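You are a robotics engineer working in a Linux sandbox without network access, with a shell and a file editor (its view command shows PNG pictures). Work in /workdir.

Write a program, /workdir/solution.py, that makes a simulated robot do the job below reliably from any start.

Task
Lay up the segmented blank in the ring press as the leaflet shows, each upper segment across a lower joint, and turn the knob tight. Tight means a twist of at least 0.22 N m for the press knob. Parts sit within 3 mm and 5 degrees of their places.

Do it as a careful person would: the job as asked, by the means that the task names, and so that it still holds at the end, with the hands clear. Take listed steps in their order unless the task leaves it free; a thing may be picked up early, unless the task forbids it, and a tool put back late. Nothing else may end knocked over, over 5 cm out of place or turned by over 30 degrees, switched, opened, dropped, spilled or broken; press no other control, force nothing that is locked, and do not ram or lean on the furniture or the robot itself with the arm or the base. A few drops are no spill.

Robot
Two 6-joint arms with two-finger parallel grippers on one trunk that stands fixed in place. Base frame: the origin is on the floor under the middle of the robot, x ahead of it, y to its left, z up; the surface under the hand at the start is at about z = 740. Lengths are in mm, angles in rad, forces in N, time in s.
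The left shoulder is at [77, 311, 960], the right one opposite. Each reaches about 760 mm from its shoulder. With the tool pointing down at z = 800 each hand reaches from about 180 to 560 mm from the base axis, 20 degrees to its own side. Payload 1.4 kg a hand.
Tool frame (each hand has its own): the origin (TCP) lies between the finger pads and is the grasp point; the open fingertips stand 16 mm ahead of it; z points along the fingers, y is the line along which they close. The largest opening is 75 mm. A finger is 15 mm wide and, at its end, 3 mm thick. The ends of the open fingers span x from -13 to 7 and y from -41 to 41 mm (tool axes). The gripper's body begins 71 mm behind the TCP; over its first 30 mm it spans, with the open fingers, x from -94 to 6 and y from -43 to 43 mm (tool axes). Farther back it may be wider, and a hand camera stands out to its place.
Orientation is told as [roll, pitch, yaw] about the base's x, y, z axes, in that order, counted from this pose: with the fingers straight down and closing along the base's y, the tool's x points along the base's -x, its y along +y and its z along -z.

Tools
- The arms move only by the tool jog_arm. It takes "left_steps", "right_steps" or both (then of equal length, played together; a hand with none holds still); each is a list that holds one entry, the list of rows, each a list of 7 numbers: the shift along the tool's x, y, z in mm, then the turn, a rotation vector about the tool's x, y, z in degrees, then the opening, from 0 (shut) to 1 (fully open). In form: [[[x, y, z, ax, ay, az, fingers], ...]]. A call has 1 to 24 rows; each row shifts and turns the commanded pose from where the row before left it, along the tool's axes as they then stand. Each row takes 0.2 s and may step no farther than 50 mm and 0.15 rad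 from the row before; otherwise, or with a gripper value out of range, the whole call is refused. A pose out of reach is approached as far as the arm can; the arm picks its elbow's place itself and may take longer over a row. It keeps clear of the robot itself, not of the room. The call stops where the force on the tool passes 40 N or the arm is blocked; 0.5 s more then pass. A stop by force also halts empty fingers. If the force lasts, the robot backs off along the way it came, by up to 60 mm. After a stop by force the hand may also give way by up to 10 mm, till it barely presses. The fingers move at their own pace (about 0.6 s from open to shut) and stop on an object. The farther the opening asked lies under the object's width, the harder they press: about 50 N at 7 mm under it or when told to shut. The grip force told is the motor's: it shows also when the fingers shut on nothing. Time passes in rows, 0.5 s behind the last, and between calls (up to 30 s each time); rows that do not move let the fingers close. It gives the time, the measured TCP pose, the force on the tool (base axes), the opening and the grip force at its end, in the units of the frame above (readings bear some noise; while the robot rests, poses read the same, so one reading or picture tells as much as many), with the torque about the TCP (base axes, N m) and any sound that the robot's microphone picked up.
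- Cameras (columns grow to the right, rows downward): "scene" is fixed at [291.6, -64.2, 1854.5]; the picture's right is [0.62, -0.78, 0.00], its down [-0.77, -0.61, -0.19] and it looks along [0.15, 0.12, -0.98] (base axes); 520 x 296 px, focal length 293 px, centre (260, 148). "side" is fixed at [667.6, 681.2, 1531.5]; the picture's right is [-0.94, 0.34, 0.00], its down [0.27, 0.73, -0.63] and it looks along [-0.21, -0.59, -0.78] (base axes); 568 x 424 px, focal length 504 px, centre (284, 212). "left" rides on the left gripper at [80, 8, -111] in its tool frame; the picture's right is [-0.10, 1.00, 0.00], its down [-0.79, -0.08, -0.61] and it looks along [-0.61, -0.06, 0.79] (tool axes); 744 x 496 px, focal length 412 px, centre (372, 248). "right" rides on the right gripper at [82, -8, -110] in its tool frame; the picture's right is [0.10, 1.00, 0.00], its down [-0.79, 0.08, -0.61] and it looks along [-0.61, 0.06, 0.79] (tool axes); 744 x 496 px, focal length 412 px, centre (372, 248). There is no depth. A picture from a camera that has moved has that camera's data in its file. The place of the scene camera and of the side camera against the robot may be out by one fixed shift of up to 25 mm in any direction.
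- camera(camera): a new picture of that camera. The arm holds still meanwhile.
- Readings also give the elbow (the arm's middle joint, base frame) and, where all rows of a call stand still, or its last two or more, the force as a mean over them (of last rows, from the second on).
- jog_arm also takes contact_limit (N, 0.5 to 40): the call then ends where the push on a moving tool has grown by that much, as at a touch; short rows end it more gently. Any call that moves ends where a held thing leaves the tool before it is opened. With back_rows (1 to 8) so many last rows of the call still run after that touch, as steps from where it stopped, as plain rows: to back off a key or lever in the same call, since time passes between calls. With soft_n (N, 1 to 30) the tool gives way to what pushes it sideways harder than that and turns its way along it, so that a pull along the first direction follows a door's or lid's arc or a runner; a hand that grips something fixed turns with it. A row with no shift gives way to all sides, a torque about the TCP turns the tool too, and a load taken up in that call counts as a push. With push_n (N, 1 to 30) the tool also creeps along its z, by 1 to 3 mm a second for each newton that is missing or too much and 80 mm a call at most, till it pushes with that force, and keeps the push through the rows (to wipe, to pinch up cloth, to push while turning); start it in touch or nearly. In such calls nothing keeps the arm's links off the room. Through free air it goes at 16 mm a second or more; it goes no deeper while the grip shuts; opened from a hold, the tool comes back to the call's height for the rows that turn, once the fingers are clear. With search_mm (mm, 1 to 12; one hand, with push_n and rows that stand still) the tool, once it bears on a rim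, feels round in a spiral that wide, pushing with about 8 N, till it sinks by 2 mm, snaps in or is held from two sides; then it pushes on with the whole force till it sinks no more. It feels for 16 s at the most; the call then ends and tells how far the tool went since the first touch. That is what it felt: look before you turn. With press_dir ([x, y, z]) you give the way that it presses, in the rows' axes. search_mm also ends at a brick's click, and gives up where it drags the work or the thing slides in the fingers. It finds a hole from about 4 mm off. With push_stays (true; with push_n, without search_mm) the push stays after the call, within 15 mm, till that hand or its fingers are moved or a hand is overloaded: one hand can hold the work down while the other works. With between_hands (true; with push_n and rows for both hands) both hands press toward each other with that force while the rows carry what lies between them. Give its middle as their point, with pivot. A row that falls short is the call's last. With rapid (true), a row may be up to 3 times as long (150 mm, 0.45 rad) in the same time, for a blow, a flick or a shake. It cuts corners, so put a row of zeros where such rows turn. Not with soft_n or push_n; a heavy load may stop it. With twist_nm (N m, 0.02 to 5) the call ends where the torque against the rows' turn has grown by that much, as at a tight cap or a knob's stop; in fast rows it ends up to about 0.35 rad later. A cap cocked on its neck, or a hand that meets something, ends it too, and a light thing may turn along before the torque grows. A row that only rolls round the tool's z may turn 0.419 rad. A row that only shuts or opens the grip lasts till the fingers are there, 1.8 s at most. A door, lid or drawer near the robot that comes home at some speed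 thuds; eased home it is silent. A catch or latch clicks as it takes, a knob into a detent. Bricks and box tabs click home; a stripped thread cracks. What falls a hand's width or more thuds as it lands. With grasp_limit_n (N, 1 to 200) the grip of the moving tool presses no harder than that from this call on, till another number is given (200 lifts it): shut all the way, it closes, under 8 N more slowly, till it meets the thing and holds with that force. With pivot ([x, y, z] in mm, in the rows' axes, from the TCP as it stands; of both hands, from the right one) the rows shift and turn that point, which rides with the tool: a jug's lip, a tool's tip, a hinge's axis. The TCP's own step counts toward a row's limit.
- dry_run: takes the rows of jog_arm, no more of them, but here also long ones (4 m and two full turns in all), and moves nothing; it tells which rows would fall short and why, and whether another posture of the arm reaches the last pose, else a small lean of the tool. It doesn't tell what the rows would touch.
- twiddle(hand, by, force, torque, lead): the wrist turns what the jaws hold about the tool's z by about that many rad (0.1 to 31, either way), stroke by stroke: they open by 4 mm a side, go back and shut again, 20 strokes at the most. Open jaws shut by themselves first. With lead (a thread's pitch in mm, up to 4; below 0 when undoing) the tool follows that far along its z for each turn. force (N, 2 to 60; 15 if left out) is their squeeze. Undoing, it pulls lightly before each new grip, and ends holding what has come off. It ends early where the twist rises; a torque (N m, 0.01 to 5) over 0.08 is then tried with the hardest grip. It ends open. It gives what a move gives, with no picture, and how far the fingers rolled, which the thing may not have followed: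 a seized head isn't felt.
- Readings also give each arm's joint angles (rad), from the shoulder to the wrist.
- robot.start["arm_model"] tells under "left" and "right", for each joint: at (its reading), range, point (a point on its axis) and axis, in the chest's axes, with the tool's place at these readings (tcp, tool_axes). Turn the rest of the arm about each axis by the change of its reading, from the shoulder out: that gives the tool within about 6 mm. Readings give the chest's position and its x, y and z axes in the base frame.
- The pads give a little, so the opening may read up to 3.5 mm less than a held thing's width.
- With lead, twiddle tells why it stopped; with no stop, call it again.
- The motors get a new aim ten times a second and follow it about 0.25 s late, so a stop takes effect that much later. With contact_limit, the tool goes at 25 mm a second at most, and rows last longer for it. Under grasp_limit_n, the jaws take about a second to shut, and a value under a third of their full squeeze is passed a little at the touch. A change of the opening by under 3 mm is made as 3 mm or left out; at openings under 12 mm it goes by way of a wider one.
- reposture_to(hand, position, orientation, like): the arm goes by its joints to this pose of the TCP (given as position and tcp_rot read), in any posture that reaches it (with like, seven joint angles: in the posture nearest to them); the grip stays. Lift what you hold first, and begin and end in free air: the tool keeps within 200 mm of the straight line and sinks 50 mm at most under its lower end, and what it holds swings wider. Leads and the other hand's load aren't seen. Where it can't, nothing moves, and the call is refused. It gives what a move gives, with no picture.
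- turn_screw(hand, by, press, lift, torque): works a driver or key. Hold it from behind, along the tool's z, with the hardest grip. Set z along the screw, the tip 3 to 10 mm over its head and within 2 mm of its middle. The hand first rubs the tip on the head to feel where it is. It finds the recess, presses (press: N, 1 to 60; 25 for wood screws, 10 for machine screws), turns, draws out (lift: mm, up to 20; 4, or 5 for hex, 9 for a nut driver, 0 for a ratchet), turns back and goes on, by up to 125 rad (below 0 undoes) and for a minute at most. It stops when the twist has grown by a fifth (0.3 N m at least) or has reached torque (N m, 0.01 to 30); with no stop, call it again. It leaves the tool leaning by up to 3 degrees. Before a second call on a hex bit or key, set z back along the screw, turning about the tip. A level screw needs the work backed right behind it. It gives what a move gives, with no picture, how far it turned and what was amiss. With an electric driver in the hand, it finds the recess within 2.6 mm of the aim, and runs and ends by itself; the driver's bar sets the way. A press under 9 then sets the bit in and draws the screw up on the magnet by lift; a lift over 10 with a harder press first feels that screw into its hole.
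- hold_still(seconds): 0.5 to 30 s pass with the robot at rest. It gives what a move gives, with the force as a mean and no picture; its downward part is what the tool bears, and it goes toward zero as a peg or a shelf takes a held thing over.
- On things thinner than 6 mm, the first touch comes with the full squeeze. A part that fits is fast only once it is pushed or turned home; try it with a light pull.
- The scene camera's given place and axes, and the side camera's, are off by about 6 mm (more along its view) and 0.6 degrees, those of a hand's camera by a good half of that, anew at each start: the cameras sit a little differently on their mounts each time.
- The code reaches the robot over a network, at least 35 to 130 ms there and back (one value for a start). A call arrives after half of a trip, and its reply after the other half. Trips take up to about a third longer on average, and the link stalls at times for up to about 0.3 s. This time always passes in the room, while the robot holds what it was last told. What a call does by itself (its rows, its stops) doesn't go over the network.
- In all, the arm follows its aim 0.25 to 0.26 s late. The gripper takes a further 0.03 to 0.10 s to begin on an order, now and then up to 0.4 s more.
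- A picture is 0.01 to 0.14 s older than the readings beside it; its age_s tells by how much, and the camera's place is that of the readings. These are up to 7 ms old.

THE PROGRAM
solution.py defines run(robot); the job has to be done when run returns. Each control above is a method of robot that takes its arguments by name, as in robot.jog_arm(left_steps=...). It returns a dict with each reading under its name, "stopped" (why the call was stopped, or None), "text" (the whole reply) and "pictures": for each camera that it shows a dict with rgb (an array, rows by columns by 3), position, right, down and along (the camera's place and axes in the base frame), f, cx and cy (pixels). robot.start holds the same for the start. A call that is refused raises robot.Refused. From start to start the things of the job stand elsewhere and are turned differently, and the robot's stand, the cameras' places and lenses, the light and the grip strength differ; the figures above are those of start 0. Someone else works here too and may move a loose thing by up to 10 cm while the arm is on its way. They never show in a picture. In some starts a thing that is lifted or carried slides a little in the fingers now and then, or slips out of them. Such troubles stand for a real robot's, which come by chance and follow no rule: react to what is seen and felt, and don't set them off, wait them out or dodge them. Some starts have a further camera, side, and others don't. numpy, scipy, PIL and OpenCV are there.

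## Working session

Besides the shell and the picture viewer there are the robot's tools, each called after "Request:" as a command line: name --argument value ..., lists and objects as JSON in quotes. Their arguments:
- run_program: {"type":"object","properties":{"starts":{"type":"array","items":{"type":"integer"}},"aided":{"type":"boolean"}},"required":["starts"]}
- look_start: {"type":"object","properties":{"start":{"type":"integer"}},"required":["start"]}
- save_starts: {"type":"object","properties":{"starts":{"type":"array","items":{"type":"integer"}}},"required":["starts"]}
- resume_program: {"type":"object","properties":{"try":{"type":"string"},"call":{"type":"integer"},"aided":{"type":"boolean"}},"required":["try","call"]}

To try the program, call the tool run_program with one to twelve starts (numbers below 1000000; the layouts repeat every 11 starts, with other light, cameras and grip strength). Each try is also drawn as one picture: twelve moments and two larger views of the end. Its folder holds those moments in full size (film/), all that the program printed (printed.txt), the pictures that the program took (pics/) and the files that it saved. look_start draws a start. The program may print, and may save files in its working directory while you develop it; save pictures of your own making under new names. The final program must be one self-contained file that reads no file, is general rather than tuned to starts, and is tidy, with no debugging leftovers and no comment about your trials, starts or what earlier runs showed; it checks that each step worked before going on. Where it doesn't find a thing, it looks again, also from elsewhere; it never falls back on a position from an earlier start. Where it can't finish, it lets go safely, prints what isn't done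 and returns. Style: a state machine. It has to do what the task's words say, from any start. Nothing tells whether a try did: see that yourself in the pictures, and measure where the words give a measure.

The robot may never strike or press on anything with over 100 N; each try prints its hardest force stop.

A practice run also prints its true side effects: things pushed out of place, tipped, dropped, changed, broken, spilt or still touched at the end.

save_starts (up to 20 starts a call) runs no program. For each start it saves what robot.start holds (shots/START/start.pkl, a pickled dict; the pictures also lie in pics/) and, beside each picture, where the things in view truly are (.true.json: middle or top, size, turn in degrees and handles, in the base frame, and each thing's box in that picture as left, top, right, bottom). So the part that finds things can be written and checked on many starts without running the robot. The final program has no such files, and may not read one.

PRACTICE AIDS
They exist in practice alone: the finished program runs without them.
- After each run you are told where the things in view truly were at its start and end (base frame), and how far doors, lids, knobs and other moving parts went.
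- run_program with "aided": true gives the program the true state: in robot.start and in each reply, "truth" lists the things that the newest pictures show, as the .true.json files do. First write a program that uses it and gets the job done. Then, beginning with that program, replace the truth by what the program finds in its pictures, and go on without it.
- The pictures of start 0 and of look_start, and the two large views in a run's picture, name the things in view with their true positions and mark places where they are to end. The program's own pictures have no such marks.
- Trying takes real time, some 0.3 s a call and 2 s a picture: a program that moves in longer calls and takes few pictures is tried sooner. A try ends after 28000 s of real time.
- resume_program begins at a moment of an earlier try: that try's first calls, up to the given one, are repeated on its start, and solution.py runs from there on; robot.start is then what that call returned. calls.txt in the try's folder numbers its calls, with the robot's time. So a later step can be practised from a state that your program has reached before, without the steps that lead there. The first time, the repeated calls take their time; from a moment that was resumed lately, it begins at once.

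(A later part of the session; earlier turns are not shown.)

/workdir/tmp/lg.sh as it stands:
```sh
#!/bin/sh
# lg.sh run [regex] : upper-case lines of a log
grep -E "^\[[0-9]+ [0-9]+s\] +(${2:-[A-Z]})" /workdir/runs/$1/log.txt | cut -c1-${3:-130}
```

Request:
run_program --starts '[7,1,5,6,0]'

```text
start 7: the program ran to its end; ended at 1305 s after 586 calls; force stops 0; side effects: blank knob is still touched; picture: runs/016_start7/film.png
truly, at the start (base frame, mm): ring press middle [570.0, -50.0, 796.0], turned -90.0 degrees; walnut segment middle [305.0, -24.0, 751.0], turned -35.0 degrees; walnut segment middle [402.0, -44.0, 757.0], turned 29.0 degrees; walnut segment middle [480.0, 348.0, 760.0], turned -2.0 degrees; walnut segment middle [325.0, 202.0, 751.0], turned -1.0 degrees; walnut segment middle [480.0, -198.0, 760.0], turned -79.0 degrees; walnut segment middle [415.0, -191.0, 760.0], turned -146.0 degrees; walnut segment middle [360.0, -296.0, 751.0], turned 40.0 degrees; walnut segment middle [405.0, -446.0, 758.0], turned 162.0 degrees; maple segment middle [664.0, 148.0, 760.0], turned 126.0 degrees; maple segment middle [702.0, 46.0, 760.0], turned -49.0 degrees; maple segment middle [562.0, 356.0, 759.0], turned -76.0 degrees; maple segment middle [700.0, 218.0, 760.0], turned -174.0 degrees; padauk segment middle [711.0, -155.0, 760.0], turned -133.0 degrees; padauk segment middle [604.0, -251.0, 760.0], turned 150.0 degrees; padauk segment middle [536.0, -188.0, 760.0], turned -72.0 degrees
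truly, at the end (base frame, mm): ring press middle [687.0, -107.0, 796.0], turned -133.0 degrees; walnut segment middle [305.0, -24.0, 751.0], turned -35.0 degrees; walnut segment middle [367.0, 74.0, 751.0], turned 148.0 degrees; walnut segment middle [480.0, 348.0, 760.0], turned -2.0 degrees; walnut segment middle [325.0, 202.0, 751.0], turned -1.0 degrees; walnut segment middle [480.0, -198.0, 760.0], turned -79.0 degrees; walnut segment middle [415.0, -191.0, 760.0], turned -146.0 degrees; walnut segment middle [360.0, -296.0, 751.0], turned 40.0 degrees; walnut segment middle [399.0, -447.0, 757.0], turned 161.0 degrees; maple segment middle [664.0, 147.0, 760.0], turned 126.0 degrees; maple segment middle [702.0, 46.0, 760.0], turned -50.0 degrees; maple segment middle [564.0, 364.0, 757.0], turned -78.0 degrees; maple segment middle [700.0, 218.0, 760.0], turned -174.0 degrees; padauk segment middle [747.0, -221.0, 751.0], turned -99.0 degrees; padauk segment middle [603.0, -251.0, 760.0], turned 150.0 degrees; padauk segment middle [536.0, -188.0, 760.0], turned -72.0 degrees
[236 463s] TROUBLE the right arm does not reach that far
[326 664s] TROUBLE the left arm does not reach that far
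[405 855s] TROUBLE the plate is not where it was
[425 905s] TROUBLE the plate is not where it was
[469 1017s] TROUBLE the plate is not where it was
[537 1196s] TROUBLE the right arm does not reach that far
[586 1305s] TROUBLE the right arm does not reach that far
dev limit

start 1: the program ran to its end; ended at 745 s after 346 calls; force stops 0; side effects: none; picture: runs/016_start1/film.png
truly, at the start (base frame, mm): ring press middle [570.0, -40.0, 796.0], turned -89.0 degrees; walnut segment middle [455.0, 92.0, 760.0], turned -78.0 degrees; walnut segment middle [346.0, -60.0, 751.0], turned 62.0 degrees; walnut segment middle [345.0, 334.0, 751.0], turned 164.0 degrees; walnut segment middle [446.0, 357.0, 760.0], turned -75.0 degrees; walnut segment middle [363.0, -195.0, 751.0], turned 63.0 degrees; walnut segment middle [427.0, 14.0, 760.0], turned -18.0 degrees; walnut segment middle [466.0, -446.0, 759.0], turned -134.0 degrees; walnut segment middle [441.0, -307.0, 760.0], turned 132.0 degrees; maple segment middle [700.0, 68.0, 760.0], turned 175.0 degrees; maple segment middle [586.0, 164.0, 760.0], turned -131.0 degrees; maple segment middle [541.0, 320.0, 760.0], turned 79.0 degrees; maple segment middle [703.0, 237.0, 760.0], turned -80.0 degrees; padauk segment middle [702.0, -13.0, 760.0], turned -71.0 degrees; padauk segment middle [574.0, -185.0, 760.0], turned -1.0 degrees; padauk segment middle [530.0, -280.0, 760.0], turned -89.0 degrees
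truly, at the end (base frame, mm): ring press middle [573.0, -57.0, 796.0], turned 134.0 degrees; walnut segment middle [455.0, 92.0, 760.0], turned -78.0 degrees; walnut segment middle [346.0, -60.0, 751.0], turned 62.0 degrees; walnut segment middle [345.0, 334.0, 751.0], turned 164.0 degrees; walnut segment middle [446.0, 357.0, 760.0], turned -75.0 degrees; walnut segment middle [363.0, -195.0, 751.0], turned 63.0 degrees; walnut segment middle [337.0, 34.0, 751.0], turned -89.0 degrees; walnut segment middle [466.0, -451.0, 758.0], turned -138.0 degrees; walnut segment middle [440.0, -308.0, 760.0], turned 132.0 degrees; maple segment middle [699.0, 68.0, 760.0], turned 175.0 degrees; maple segment middle [585.0, 163.0, 760.0], turned -131.0 degrees; maple segment middle [541.0, 320.0, 760.0], turned 79.0 degrees; maple segment middle [703.0, 237.0, 760.0], turned -80.0 degrees; padauk segment middle [702.0, -13.0, 760.0], turned -71.0 degrees; padauk segment middle [574.0, -185.0, 760.0], turned -1.0 degrees; padauk segment middle [530.0, -280.0, 760.0], turned -89.0 degrees
[250 523s] TROUBLE the right arm does not reach that far

start 5: the program ran to its end; ended at 618 s after 308 calls; force stops 0; side effects: none; picture: runs/016_start5/film.png
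truly, at the start (base frame, mm): ring press middle [570.0, -50.0, 796.0], turned -90.0 degrees; walnut segment middle [510.0, 86.0, 760.0], turned -76.0 degrees; walnut segment middle [300.0, -7.0, 751.0], turned 5.0 degrees; walnut segment middle [482.0, 358.0, 758.0], turned -122.0 degrees; walnut segment middle [312.0, 232.0, 751.0], turned -9.0 degrees; walnut segment middle [360.0, -97.0, 751.0], turned -65.0 degrees; walnut segment middle [284.0, -115.0, 751.0], turned -78.0 degrees; walnut segment middle [445.0, -434.0, 760.0], turned 11.0 degrees; walnut segment middle [302.0, -426.0, 751.0], turned 102.0 degrees; maple segment middle [660.0, -195.0, 760.0], turned -157.0 degrees; maple segment middle [627.0, 168.0, 760.0], turned 9.0 degrees; maple segment middle [536.0, 207.0, 760.0], turned -122.0 degrees; maple segment middle [544.0, 285.0, 760.0], turned -151.0 degrees; padauk segment middle [693.0, 24.0, 760.0], turned -100.0 degrees; padauk segment middle [707.0, -121.0, 760.0], turned -180.0 degrees; padauk segment middle [531.0, -301.0, 760.0], turned 21.0 degrees
truly, at the end (base frame, mm): ring press middle [511.0, -49.0, 796.0], turned -91.0 degrees; walnut segment middle [511.0, 3.0, 772.0], turned 0.0 degrees; walnut segment middle [550.0, -15.0, 789.0], turned -46.0 degrees; walnut segment middle [481.0, 360.0, 757.0], turned -121.0 degrees; walnut segment middle [312.0, 232.0, 751.0], turned -9.0 degrees; walnut segment middle [571.0, 2.0, 781.0], turned -47.0 degrees; walnut segment middle [563.0, -50.0, 772.0], turned -90.0 degrees; walnut segment middle [474.0, -12.0, 772.0], turned 45.0 degrees; walnut segment middle [302.0, -426.0, 751.0], turned 102.0 degrees; maple segment middle [660.0, -195.0, 760.0], turned -157.0 degrees; maple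 segment middle [627.0, 168.0, 760.0], turned 9.0 degrees; maple segment middle [536.0, 207.0, 760.0], turned -122.0 degrees; maple segment middle [544.0, 285.0, 760.0], turned -151.0 degrees; padauk segment middle [638.0, 52.0, 760.0], turned -113.0 degrees; padauk segment middle [696.0, -140.0, 760.0], turned -178.0 degrees; padauk segment middle [531.0, -301.0, 760.0], turned 21.0 degrees
[232 470s] TROUBLE the walnut segment is not where it was
[273 537s] TROUBLE the walnut segment is not where it was
[278 547s] TROUBLE the walnut segment is not where it was
[283 558s] TROUBLE the walnut segment is not where it was
[288 568s] TROUBLE the walnut segment is not where it was
[293 579s] TROUBLE the walnut segment is not where it was
[298 592s] TROUBLE the walnut segment is not where it was
[303 605s] TROUBLE the walnut segment is not where it was
[308 618s] TROUBLE the walnut segment is not where it was
dev limit

start 6: the program ran to its end; ended at 872 s after 471 calls; force stops 0; side effects: none; picture: runs/016_start6/film.png
truly, at the start (base frame, mm): ring press middle [570.0, 50.0, 796.0], turned -90.0 degrees; walnut segment middle [432.0, -53.0, 760.0], turned 119.0 degrees; walnut segment middle [455.0, 205.0, 760.0], turned -90.0 degrees; walnut segment middle [369.0, 340.0, 751.0], turned 147.0 degrees; walnut segment middle [403.0, 448.0, 757.0], turned 128.0 degrees; walnut segment middle [428.0, 130.0, 760.0], turned -31.0 degrees; walnut segment middle [357.0, 35.0, 751.0], turned -109.0 degrees; walnut segment middle [434.0, -214.0, 760.0], turned 118.0 degrees; walnut segment middle [493.0, -369.0, 755.0], turned 21.0 degrees; maple segment middle [714.0, 235.0, 760.0], turned -118.0 degrees; maple segment middle [620.0, 257.0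, 760.0], turned 149.0 degrees; maple segment middle [544.0, 280.0, 760.0], turned -27.0 degrees; maple segment middle [579.0, 347.0, 760.0], turned -97.0 degrees; padauk segment middle [671.0, -130.0, 760.0], turned 88.0 degrees; padauk segment middle [706.0, 47.0, 760.0], turned 164.0 degrees; padauk segment middle [527.0, -153.0, 760.0], turned -101.0 degrees
truly, at the end (base frame, mm): ring press middle [498.0, 50.0, 796.0], turned -90.0 degrees; walnut segment middle [467.0, 11.0, 786.0], turned 124.0 degrees; walnut segment middle [535.0, 87.0, 772.0], turned -44.0 degrees; walnut segment middle [461.0, 87.0, 772.0], turned 46.0 degrees; walnut segment middle [446.0, 50.0, 772.0], turned 90.0 degrees; walnut segment middle [498.0, 102.0, 772.0], turned 0.0 degrees; walnut segment middle [550.0, 50.0, 772.0], turned -89.0 degrees; walnut segment middle [500.0, -2.0, 772.0], turned -179.0 degrees; walnut segment middle [451.0, -22.0, 778.0], turned 127.0 degrees; maple segment middle [714.0, 235.0, 760.0], turned -118.0 degrees; maple segment middle [620.0, 257.0, 760.0], turned 149.0 degrees; maple segment middle [544.0, 280.0, 760.0], turned -27.0 degrees; maple segment middle [579.0, 347.0, 760.0], turned -97.0 degrees; padauk segment middle [671.0, -130.0, 760.0], turned 88.0 degrees; padauk segment middle [659.0, 57.0, 760.0], turned 134.0 degrees; padauk segment middle [527.0, -153.0, 760.0], turned -101.0 degrees
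[368 676s] TROUBLE the walnut segment is not where it was
[429 789s] TROUBLE the walnut segment is not where it was
[435 801s] TROUBLE the walnut segment is not where it was
[441 812s] TROUBLE the walnut segment is not where it was
[447 825s] TROUBLE the walnut segment is not where it was
[453 836s] TROUBLE the walnut segment is not where it was
[459 848s] TROUBLE the walnut segment is not where it was
[465 860s] TROUBLE the walnut segment is not where it was
[471 872s] TROUBLE the walnut segment is not where it was
dev limit

start 0: the program ran to its end; ended at 940 s after 491 calls; force stops 0; side effects: none; picture: runs/016_start0/film.png
truly, at the start (base frame, mm): ring press middle [570.0, 0.0, 796.0], turned -90.0 degrees; walnut segment middle [418.0, -29.0, 760.0], turned -120.0 degrees; walnut segment middle [384.0, 94.0, 754.0], turned 68.0 degrees; walnut segment middle [387.0, 320.0, 755.0], turned -19.0 degrees; walnut segment middle [430.0, 248.0, 760.0], turned 124.0 degrees; walnut segment middle [525.0, -155.0, 760.0], turned -90.0 degrees; walnut segment middle [403.0, -148.0, 756.0], turned -67.0 degrees; walnut segment middle [361.0, -276.0, 751.0], turned -70.0 degrees; walnut segment middle [298.0, -349.0, 751.0], turned 155.0 degrees; maple segment middle [716.0, 44.0, 760.0], turned -98.0 degrees; maple segment middle [695.0, 149.0, 760.0], turned -34.0 degrees; maple segment middle [525.0, 395.0, 760.0], turned -92.0 degrees; maple segment middle [631.0, 367.0, 760.0], turned 140.0 degrees; padauk segment middle [569.0, 141.0, 760.0], turned -138.0 degrees; padauk segment middle [706.0, -80.0, 760.0], turned 172.0 degrees; padauk segment middle [525.0, -240.0, 760.0], turned -90.0 degrees
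truly, at the end (base frame, mm): ring press middle [486.0, 0.0, 796.0], turned -91.0 degrees; walnut segment middle [434.0, 2.0, 772.0], turned 89.0 degrees; walnut segment middle [525.0, -39.0, 775.0], turned -137.0 degrees; walnut segment middle [524.0, 36.0, 772.0], turned -46.0 degrees; walnut segment middle [451.0, 38.0, 772.0], turned 44.0 degrees; walnut segment middle [448.0, -35.0, 772.0], turned 134.0 degrees; walnut segment middle [488.0, 52.0, 772.0], turned -2.0 degrees; walnut segment middle [539.0, -1.0, 772.0], turned -91.0 degrees; walnut segment middle [485.0, -52.0, 772.0], turned 180.0 degrees; maple segment middle [501.0, 182.0, 760.0], turned -150.0 degrees; maple segment middle [695.0, 149.0, 760.0], turned -34.0 degrees; maple segment middle [525.0, 395.0, 760.0], turned -92.0 degrees; maple segment middle [631.0, 367.0, 760.0], turned 140.0 degrees; padauk segment middle [569.0, 141.0, 760.0], turned -137.0 degrees; padauk segment middle [682.0, -111.0, 760.0], turned 174.0 degrees; padauk segment middle [525.0, -240.0, 760.0], turned -90.0 degrees
[370 654s] TROUBLE the walnut segment is not where it was
```

```bash
cd /workdir; sed -n '/state lay_plate/,$p' runs/016_start7/log.txt | grep -v "state\|saved" | head -120 | cut -c1-150
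```

```text
[87 175s] held q0.58 s0.93 d[-0.1  0.   0.1  0.  -0.1  0.1]
[90 179s] held q0.75 s0.59 d[-0.2  1.5 -0.8 -0.6  0.4 -0. ]
[90 179s] press q0.90 s0.91 d[ 1.4 -1.5  0.2  0.7  0.2  0.1]
[92 182s] held q0.80 s0.71 d[-0.4  1.1 -0.5 -0.5  0.3 -0. ]
[92 182s] press q0.89 s0.83 d[-0.   0.  -0.3 -0.1 -0.  -0. ]
[92 182s] hold [-1.7  0.5 -2.8  0.1  0.6  0.1] 2.39
[97 187s] held q0.83 s0.69 d[-0.2  0.2 -0.2 -0.3  0.3 -0. ]
[97 187s] press q0.89 s0.86 d[-0.5  0.4 -0.2 -0.1 -0.   0.1]
[97 187s] hold [-1.  -1.  -1.2 -0.1  0.3 -0.4] 1.57
[99 188s] held q0.80 s0.70 d[-0.2  0.6 -0.2 -0.4  0.3 -0. ]
[99 188s] press q0.90 s0.85 d[ 0.2 -0.2 -0.   0.1  0.  -0. ]
[99 188s] hold [-0.5  0.7 -0.9  0.2  0.2 -0. ] 1.05
[101 191s] held q0.80 s0.79 d[-0.1  0.9 -0.3 -0.4  0.3 -0. ]
[101 191s] press q0.87 s0.67 d[-0.2 -0.4  0.1  0.   0.1 -0.1]
[101 191s] PLATE [ -0.9   0.7 -16.1   0.2   0.6   0. ]
[103 196s] held q0.84 s0.71 d[-0.3  0.6  0.2 -0.4  0.3 -0. ]
[103 196s] press q0.89 s0.46 d[ 0.  -0.2 -0.5 -0.1 -0.  -0. ]
[103 196s] PLATE [ 0.5  0.7  2.7  0.3 -0.2 -0. ]
[105 198s] held q0.85 s0.72 d[-0.2  0.7  0.4 -0.4  0.3  0. ]
[105 198s] press q0.90 s0.46 d[ 0.2 -0.1 -0.2  0.1 -0.  -0. ]
[105 198s] PLATE [ 0.5  0.6  2.5  0.1 -0.2  0.3]
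[107 202s] pick kno [532. 269.] left 7 18
[110 211s] refit q0.78 s1.00 d[-0.   0.9  1.5  1.  -0.7  0.3]
[111 213s] at grasp [-0.5  0.7 -1.2 -0.   0.3 -0. ]
[112 215s] width 35.40
[114 217s] held q0.80 s0.80 d[-0.4  0.1  1.   0.1 -0.5 -0.4]
[116 220s] held q0.80 s0.78 d[ 1.2  0.1 -0.5 -0.5 -0.3 -0.4]
[116 220s] plate q0.81 s0.36 d[ 1.3  2.   4.  -0.7  0.   0. ]
[118 223s] held q0.78 s0.75 d[ 0.3 -0.2 -0.2 -0.2 -0.  -0.1]
[118 223s] plate q0.80 s0.46 d[ 0.1 -0.2  0.2 -0.1 -0.  -0. ]
[118 223s] hold [-3.  -2.4 -3.5 -0.   0.8 -0.4] 5.35
[123 229s] held q0.77 s0.76 d[ 0.5 -0.  -0.1 -0.2 -0.7  0.3]
[123 229s] plate q0.79 s0.43 d[-2.8  0.7  0.9  0.7 -0.3 -0. ]
[123 229s] hold [ 1.7 -0.3 -4.6 -0.8 -1.   1.1] 3.34
[128 235s] held q0.78 s0.77 d[-0.6  0.1  0.3 -0.1  0.1 -0.2]
[128 235s] plate q0.81 s0.43 d[-1.3  1.7  1.3  0.8  0.5 -0. ]
[128 235s] hold [ 1.  -0.2 -4.3 -0.6 -0.7 -0.4] 3.12
[133 242s] held q0.80 s0.77 d[-0.2 -0.   0.1 -0.2 -0.2 -0.2]
[133 242s] plate q0.80 s0.43 d[-1.1  0.3  1.   0.6  0.3 -0. ]
[133 242s] hold [ 0.7 -0.1 -4.1 -0.7 -0.7 -0.5] 2.98
[138 248s] held q0.78 s0.77 d[ 0.1 -0.  -0.  -0.1 -0.1 -0.2]
[138 248s] plate q0.79 s0.44 d[-2.1  3.6  2.1  1.2  0.8 -0. ]
[138 248s] hold [ 0.8 -0.1 -4.2 -0.9 -0.7 -2.4] 3.06
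[143 255s] held q0.77 s0.77 d[ 0.   0.  -0.   0.2 -0.1  0.1]
[143 255s] plate q0.79 s0.44 d[-1.7  5.1  2.1  1.3  0.4  0. ]
[143 255s] hold [ 0.8 -0.1 -4.2 -0.7 -0.7 -0.6] 3.06
[148 261s] held q0.79 s0.77 d[ 0.1 -0.   0.  -0.2 -0.1  0. ]
[148 261s] plate q0.79 s0.44 d[-0.5  2.5  1.2  0.7  0.2  0. ]
[148 261s] hold [ 0.8 -0.2 -4.2 -0.7 -0.7 -0.8] 3.05
[148 261s] OVER [ 0.8 -0.2 -1.2 -0.7 -0.7 -0.8]
[150 264s] held q0.79 s0.78 d[ 0.1 -0.   0.  -0.  -0.2  0.1]
[150 264s] plate q0.77 s0.44 d[-2.9 -1.5 -0.4  0.1  0.3 -0. ]
[150 264s] ON [ 0.8 -0.1 -1.2 -0.7 -0.7  0.2]
[151 268s] turned 60 [  6.1   5.4  -1.   -4.2   3.  -59.5] [-3.1 -0.6 -4.2 -0.   0.7 -0.3] [-15. -10.   7.]
[152 268s] held q0.74 s0.81 d[-2.1 -0.   1.   0.5  1.2  0.4]
[152 268s] plate q0.76 s0.45 d[ 5.1 -1.3 -1.1 -0.4 -0.7  0. ]
[152 268s] TURNED [ -0.6   1.4  -0.4   0.2   0.6 -59. ]
[154 271s] held q0.73 s0.82 d[-0.3  0.1  0.1  0.2  0.   0.4]
[154 271s] plate q0.81 s0.44 d[-0.3  2.   1.3  0.5  0.1  0. ]
[154 271s] PULLED [ -0.5   1.7  -0.3   0.2   0.7 -58.6]
[156 274s] held q0.73 s0.79 d[ 0.  -0.   0.  -0.  -0.1 -0.2]
[156 274s] plate q0.80 s0.45 d[ 0.2  1.1 -0.9 -0.3 -0.1  0. ]
[156 274s] BACK [ -0.6   1.7  -0.3   0.2   0.7 -58.8]
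[157 275s] STROKES right 33 90 120
[162 290s] plate q0.78 s0.19 d[ 0.1 -0.2 -8.2 -4.2 -1.3  0. ]
[162 290s] knob q0.70 s1.00 d[ 0.  -0.3 -1.9  0.9 -0.4 -0.1]
[164 293s] plate q0.79 s0.46 d[ 0.8  2.1 -0.7 -0.2 -0.3  0. ]
[164 293s] knob q0.66 s1.00 d[ 0.6  0.1  0.7 -0.7  1.1  0.2]
[168 308s] turned 81.33 [ -0.8  10.5   2.    0.7   0.1 -81. ] [-3.3 -2.  -2.2 -0.2  1.  -0.4] [-24.   3.   5.]
[168 308s] STROKE 0 [ -0.3   1.1   8.1   0.8   1.2 -68.7] -39 35.40 -81 [491.5 -32.6] [-24.   3.   5.]
[171 314s] plate q0.76 s0.46 d[ 3.1 -1.5  0.2  0.  -0.1  0. ]
[171 314s] knob q0.65 s1.00 d[ 0.  -0.1 -0.1 -0.1 -0.1  0.2]
[176 325s] turned 120.62 [  -2.    14.5    1.9    0.9    0.9 -120. ] [-3.  -3.  -2.2 -0.2  0.9 -0.6] [-22.   1.   9.]
[176 325s] STROKE 1 [  -0.3    1.2    7.9   -0.3    1.9 -149.4] 1 35.40 -120 [495.  -32.4] [-22.   1.   9.]
[179 331s] plate q0.75 s0.48 d[ 5.9  2.  -0.   0.   0.1 -0. ]
[179 331s] knob q0.64 s1.00 d[ 0.1 -0.2 -0.4  0.2  0.1  1.5]
[183 341s] turned 122.09 [  -2.6   12.1    2.1    0.9    1.  -121.5] [-0.7 -4.1 -2.4 -0.3  1.  -0.5] [-16.  -8.  -2.]
[183 341s] STROKE 2 [-0.2  1.3  7.5  1.5 -0.4 92.1] 2 35.50 -122 [499.1 -27.7] [-16.  -8.  -2.]
[186 347s] plate q0.76 s0.47 d[ 5.1  3.9 -0.  -0.  -0.  -0. ]
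[186 347s] knob q0.65 s1.00 d[ 0.3 -0.1 -0.3  0.  -0.3  2.5]
[191 360s] turned 123.02 [  -0.4   11.7    1.5    0.7    1.2 -122.4] [-1.3 -5.5 -1.9 -0.3  0.7 -0.6] [-44.  20.  -6.]
[191 360s] STROKE 3 [  0.    1.1   7.2   0.9   0.6 -27. ] 3 35.60 -122 [501.6 -21.8] [-44.  20.  -6.]
[194 367s] plate q0.76 s0.48 d[ 5.8  3.4 -0.2  0.   0.   0. ]
[194 367s] knob q0.64 s1.00 d[-0.  -0.1 -0.4 -0.2  0.1  2.5]
[199 379s] turned 123.07 [  -4.6   15.5    1.8    0.6    1.2 -122.4] [-0.2 -4.8 -2.1 -0.2  0.7 -0.6] [-37.   1.   3.]
[199 379s] STROKE 4 [   0.     1.2    6.8   -0.1    1.8 -146.9] 3 35.50 -122 [504.9 -15.9] [-37.   1.   3.]
[202 385s] plate q0.80 s0.47 d[ 3.8  5.   0.2 -0.   0.  -0. ]
[202 385s] knob q0.62 s1.00 d[ 0.1 -0.  -0.5  0.1 -0.1  1. ]
[206 397s] turned 121.60 [  -2.5   11.5    3.     0.6    1.2 -121.3] [-2.1 -3.5 -3.3 -0.3  0.7 -0.3] [-29.   1.  -4.]
[206 397s] STROKE 5 [ 0.   1.3  6.3  1.4 -0.7 91.6] 2 35.50 -121 [505.7  -9.7] [-29.   1.  -4.]
[209 403s] plate q0.76 s0.48 d[ 5.1  3.7  0.1  0.  -0.   0. ]
[209 403s] knob q0.65 s1.00 d[ 0.1 -0.3 -0.2 -0.3 -0.1  2.9]
[213 414s] turned 123.16 [  -2.6   11.4    2.4    1.1    1.5 -122.5] [-2.1 -4.  -2.8 -0.6  0.9 -0.7] [-24.  -3.  -1.]
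[213 414s] STROKE 6 [ -0.1   0.9   6.1   0.9   0.8 -26.8] 3 35.50 -122 [508.3  -3.9] [-24.  -3.  -1.]
[216 420s] plate q0.75 s0.48 d[5.2 3.5 0.1 0.  0.  0. ]
[216 420s] knob q0.62 s1.00 d[ 0.   0.1 -0.3  0.  -0.   2.8]
[221 432s] turned 123.47 [  -1.1   12.6    2.8    1.3    1.8 -123.2] [-2.6 -4.  -3.1 -0.8  1.  -0.2] [ -8. -11.   1.]
[221 432s] STROKE 7 [  -0.     0.8    5.7   -0.4    1.5 -146.5] 3 35.50 -123 [511.    1.7] [ -8. -11.   1.]
[225 440s] plate q0.76 s0.48 d[ 6.6  3.5 -0.2 -0.  -0.  -0. ]
[225 440s] knob q0.64 s1.00 d[ 0.2 -0.2 -0.5 -0.1 -0.1  4. ]
[230 452s] turned 124.25 [   0.6   19.4    2.2    1.5    2.  -123.6] [-2.7 -6.8 -2.5 -1.   1.  -0.7] [-34.  33.  -4.]
[230 452s] STROKE 8 [ 0.1  1.   5.2  1.3 -0.5 94.3] 4 35.80 -124 [515.   8.] [-34.  33.  -4.]
[234 460s] plate q0.77 s0.48 d[ 5.   6.2 -0.2  0.  -0.  -0. ]
[234 460s] knob q0.65 s1.00 d[ 0.1 -0.  -0.3  0.1  0.4  5.7]
[236 463s] TROUBLE the right arm does not reach that far
[245 482s] press q0.93 s0.53 d[ 1.1  1.7 -2.5 -0.7 -0.2 -5.5]
[245 482s] STROKES left 45 35 120
[248 490s] plate q0.85 s0.18 d[-2.1 -2.   2.2  0.2 -0.6 -0. ]
[248 490s] knob q0.75 s1.00 d[-0.3 -0.5  0.3 -0.1 -1.8  5. ]
[250 493s] plate q0.81 s0.35 d[-1.1  0.3  0.1 -0.1 -0.   0. ]
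[250 493s] knob q0.65 s1.00 d[ 0.2 -0.2 -0.3  0.5 -0.1 -1.4]
[255 504s] turned 125.07 [  10.5   11.3    1.7    2.8    0.3 -124.6] [-5.3 -0.2 -2.  -0.3  1.3 -0.5] [ 0. 16.  2.]
[255 504s] STROKE 0 [ -0.1   0.4   5.    1.2  -0.9 -19.9] 5 35.90 -125 [515.2  14.9] [ 0. 16.  2.]
[259 512s] plate q0.79 s0.37 d[ 4.3 -3.9  0.1  0.  -0.  -0. ]
[259 512s] knob q0.64 s1.00 d[-0.8  0.3 -0.6  0.2  0.1  7.7]
[264 523s] turned 128.16 [   9.    14.    -0.6    2.3    0.6 -127.8] [-3.1 -3.6  0.2 -0.3  0.8 -0.3] [-18. -13.   8.]
[264 523s] STROKE 1 [   0.8    0.6    4.4    1.9    0.5 -136.8] 8 36.20 -128 [520.7  13.1] [-18. -13.   8.]
[268 531s] plate q0.79 s0.35 d[ 3.4  2.7  0.2  0.1 -0.  -0. ]
[268 531s] knob q0.67 s1.00 d[ 0.2 -0.3 -0.5 -0.  -0.2 -0.6]
[273 542s] turned 119.73 [  15.    16.6    1.9    2.5    0.2 -118.7] [-7.5 -2.9 -2.1 -0.1  1.3 -1. ] [-10.   5.   6.]
```

View /workdir/runs/016_start1/film.png

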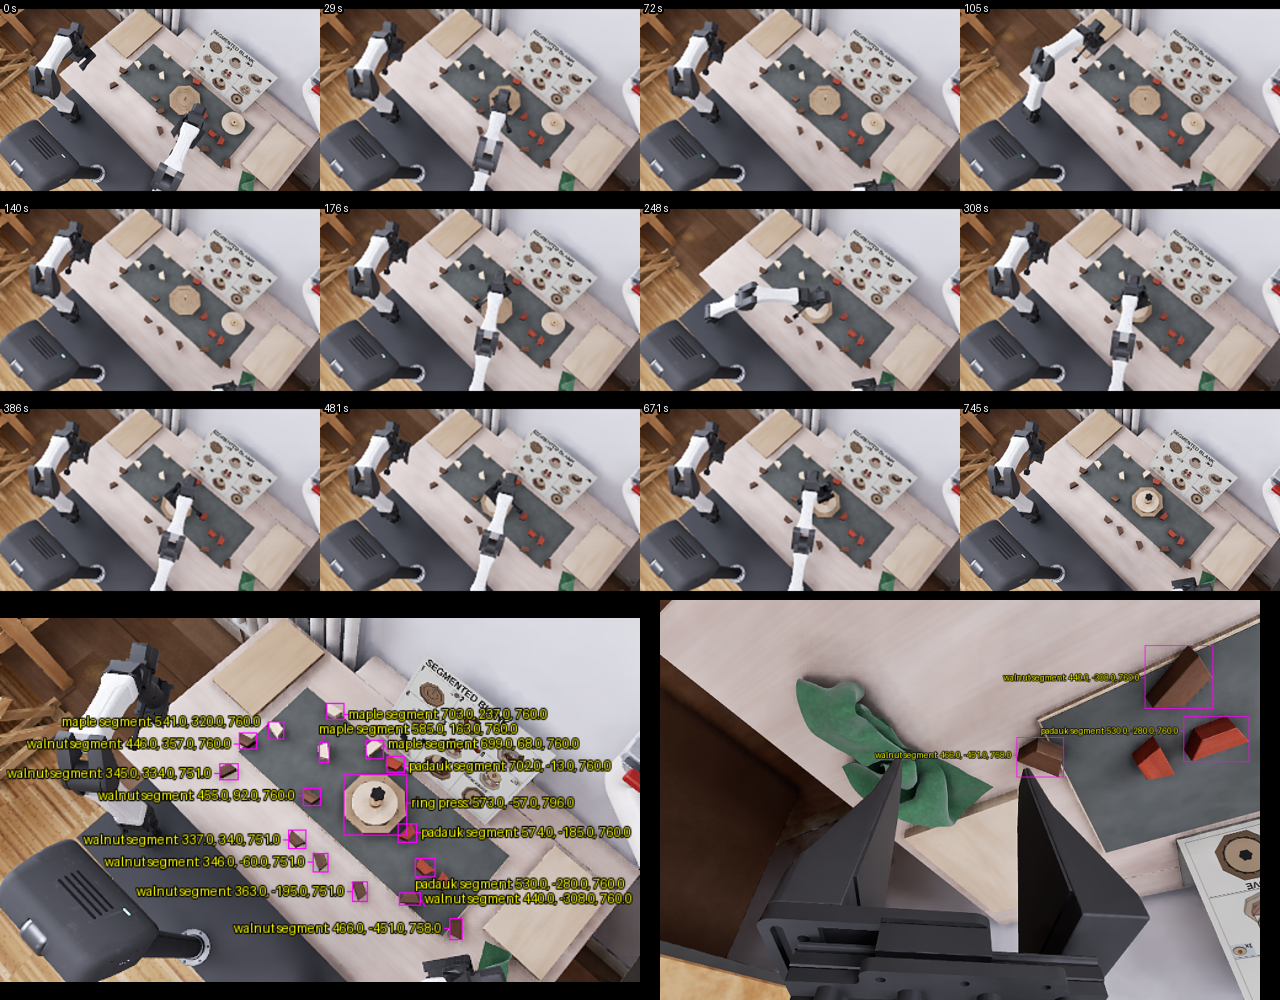

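```bash
cd /workdir && for s in 7 1 5 6 0; do stat -c '%y' runs/016_start$s/v00[5-6]*.jpg | head -1 | cut -c12-19; stat -c '%y' runs/016_start$s/log.txt | cut -c12-19; done | tr '\n' ' '; echo; sed -n '/state lay_plate/,/STROKES/p' runs/016_start1/log.txt | grep -E "hold|PLATE|OVER|ON |TURNED|PULLED" | cut -c1-100; tmp/lg.sh 016_start1 "STROKE|TWIST|END" 150 | tail -12;  tmp/lg.sh 016_start7 "TWIST|END" 200; sed -n 172,180p runs/016_start7/calls.txt
```

```text
06:35:21 07:13:01 06:35:39 06:57:07 06:35:56 06:50:10 06:36:03 06:59:01 06:36:12 07:00:31 
[103 207s] hold [-4.1  4.1 -1.3  0.2  1.4  0.3] 6.60
[107 212s] hold [-1.6 -2.2 -0.7 -0.5  0.7 -3.8] 2.90
[111 215s] hold [-0.1  0.3 -0.1  0.4  0.4 -4.1] 0.56
[113 218s] PLATE [ -0.9   1.4 -13.4  -0.2   0.4   0.3]
[115 223s] PLATE [ 0.3  1.2  2.4  0.  -0.3  0.1]
[128 248s] hold [ 3.4  0.5 -3.6  0.6 -0.8 -0.6] 6.27
[133 254s] hold [ 0.8  1.8 -1.6  0.7 -0.2 -1.3] 2.93
[137 258s] hold [ 0.5  1.1 -2.1  0.4 -0.  -2.3] 1.52
[140 262s] hold [0.7 0.4 0.2 0.4 0.  1.4] 1.11
[140 262s] OVER [0.7 0.4 3.2 0.4 0.  1.4]
[142 265s] ON [-1.8 -2.7 -2.1 -0.5  1.5  0.9]
[144 270s] TURNED [  1.1  -0.3  -0.8   0.3  -0.4 -58.2]
[146 273s] PULLED [  2.2  -0.5  -0.3   0.6  -0.8 -58. ]
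[270 573s] STROKE 0 [-0.9 -2.3  1.9 -1.9  3.8 95. ] 10 35.90 -129 [536.6 -15.4] [-17.  -9.   2.]
[279 595s] STROKE 1 [ -1.3  -3.2   1.4  -5.7   0.7 -25.7] 9 36.40 -129 [538.8 -14.8] [-6. -4.  7.]
[288 617s] STROKE 2 [  -1.4   -5.6    1.4   -5.7   -7.1 -146.7] 8 37.00 -129 [543.8 -19.6] [ 8. 13.  4.]
[297 634s] TWIST the right arm stopped: stopped in row 10 (right hand): the torque grew by the amount asked; the commanded pose is now the measured on
[297 634s] STROKE 3 [-1.8 -4.5  0.6 -2.6  7.6 93.8] 9 38.20 -38 [547.4 -29.5] [4. 5. 3.]
[305 653s] STROKE 4 [ 0.1 -6.3  0.4 -4.2  9.8 93.9] 9 38.50 -129 [541.7 -35.5] [-7. 33. 15.]
[314 672s] STROKE 5 [ -0.6  -6.8   0.6  -7.   -1.6 -27.5] 8 37.00 -127 [552.  -41.9] [ 8. -1.  9.]
[322 694s] STROKE 6 [   0.3   -5.6    0.7   -2.3  -12.3 -165. ] -10 36.40 -109 [560.1 -47.3] [-10.   1.  33.]
[332 721s] STROKE 7 [-0.5 -6.9  1.2 -4.8  5.5 97.5] -48 36.30 -72 [567.5 -52.1] [-10.  22.   3.]
[341 735s] TWIST the right arm stopped: stopped in row 3 (right hand): the torque grew by the amount asked; the commanded pose is now the measured one
[341 735s] STROKE 8 [ 0.2 -8.5  1.3 -5.9  2.3 25.8] 1 35.50 -2 [575.5 -53.7] [25.  5. -7.]
[343 736s] END [-0.3 -7.6  1.6 -8.1  2.5 18.4]
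[376 777s] TWIST the left arm stopped: stopped in row 3 (left hand): the torque grew by the amount asked; the commanded pose is now the measured one [-1.  -0.1  0.1 -0.1 -0.  -3.1] [ 3.  0. -4.]
[503 1099s] TWIST the right arm stopped: stopped in row 4 (right hand): the torque grew by the amount asked; the commanded pose is now the measured one [  0.2  -0.5   0.1  -0.1  -0.2 -15.3] [ -5.   7.
172 315.1 s jog_arm
173 316.1 s jog_arm
174 317.8 s jog_arm
175 324.3 s jog_arm
176 325.1 s jog_arm
177 326.3 s jog_arm
178 331.3 s jog_arm
179 331.4 s camera
180 333.2 s jog_arm
```

```bash
cd /workdir; wc -l src/*.py; ls tmp | head -100; ls runs | tail -20
```

```text
   200 src/arm.py
   243 src/choose.py
    63 src/colour.py
    63 src/devarm.py
    33 src/grasp.py
   185 src/job.py
   154 src/kin.py
   123 src/plan.py
   273 src/scene.py
    96 src/shapes.py
   517 src/skills.py
   289 src/vis.py
  2239 total
D.pkl
a3.py
b1.py
b10.py
b11.py
b12.py
b13.py
b2.py
b3.py
b4.py
b5.py
b6.py
b7.py
b8.py
b9.py
c1.py
c2.py
cal.pkl
dev.py
e1.py
e10.py
e11.py
e12.py
e2.py
e3.py
e4.py
e5.py
e6.py
e7.py
e8.py
e9.py
f1.py
f2.py
g1.py
harness.py
k0.py
k1.py
k2.py
kin_old.py
lg.sh
lm.py
m.png
m0.png
m2.png
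m8.png
mock.py
mont.py
o1.txt
o2.txt
off.py
off0.pkl
off1.pkl
off10.pkl
off2.pkl
off3.pkl
off4.pkl
off5.pkl
off6.pkl
off7.pkl
off8.pkl
off9.pkl
p1.py
p2.py
p3.py
plot.py
q1.py
q2.py
q3.py
q4.py
q5.py
q6.py
q7.py
q8.py
r1.py
r2.py
rp.py
scene0.pkl
scene1.pkl
scene10.pkl
scene2.pkl
scene3.pkl
scene4.pkl
scene5.pkl
scene6.pkl
scene7.pkl
scene8.pkl
scene9.pkl
show.py
sv.py
t1.py
v1.py
v2.py
v3.py
v4.py
v5.py
012_start10
012_start2
012_start3
012_start4
012_start5
012_start6
012_start7
012_start8
012_start9
013_start0
013_start5
014_start5
014_start9
015_start0
015_start8
016_start0
016_start1
016_start5
016_start6
016_start7
```

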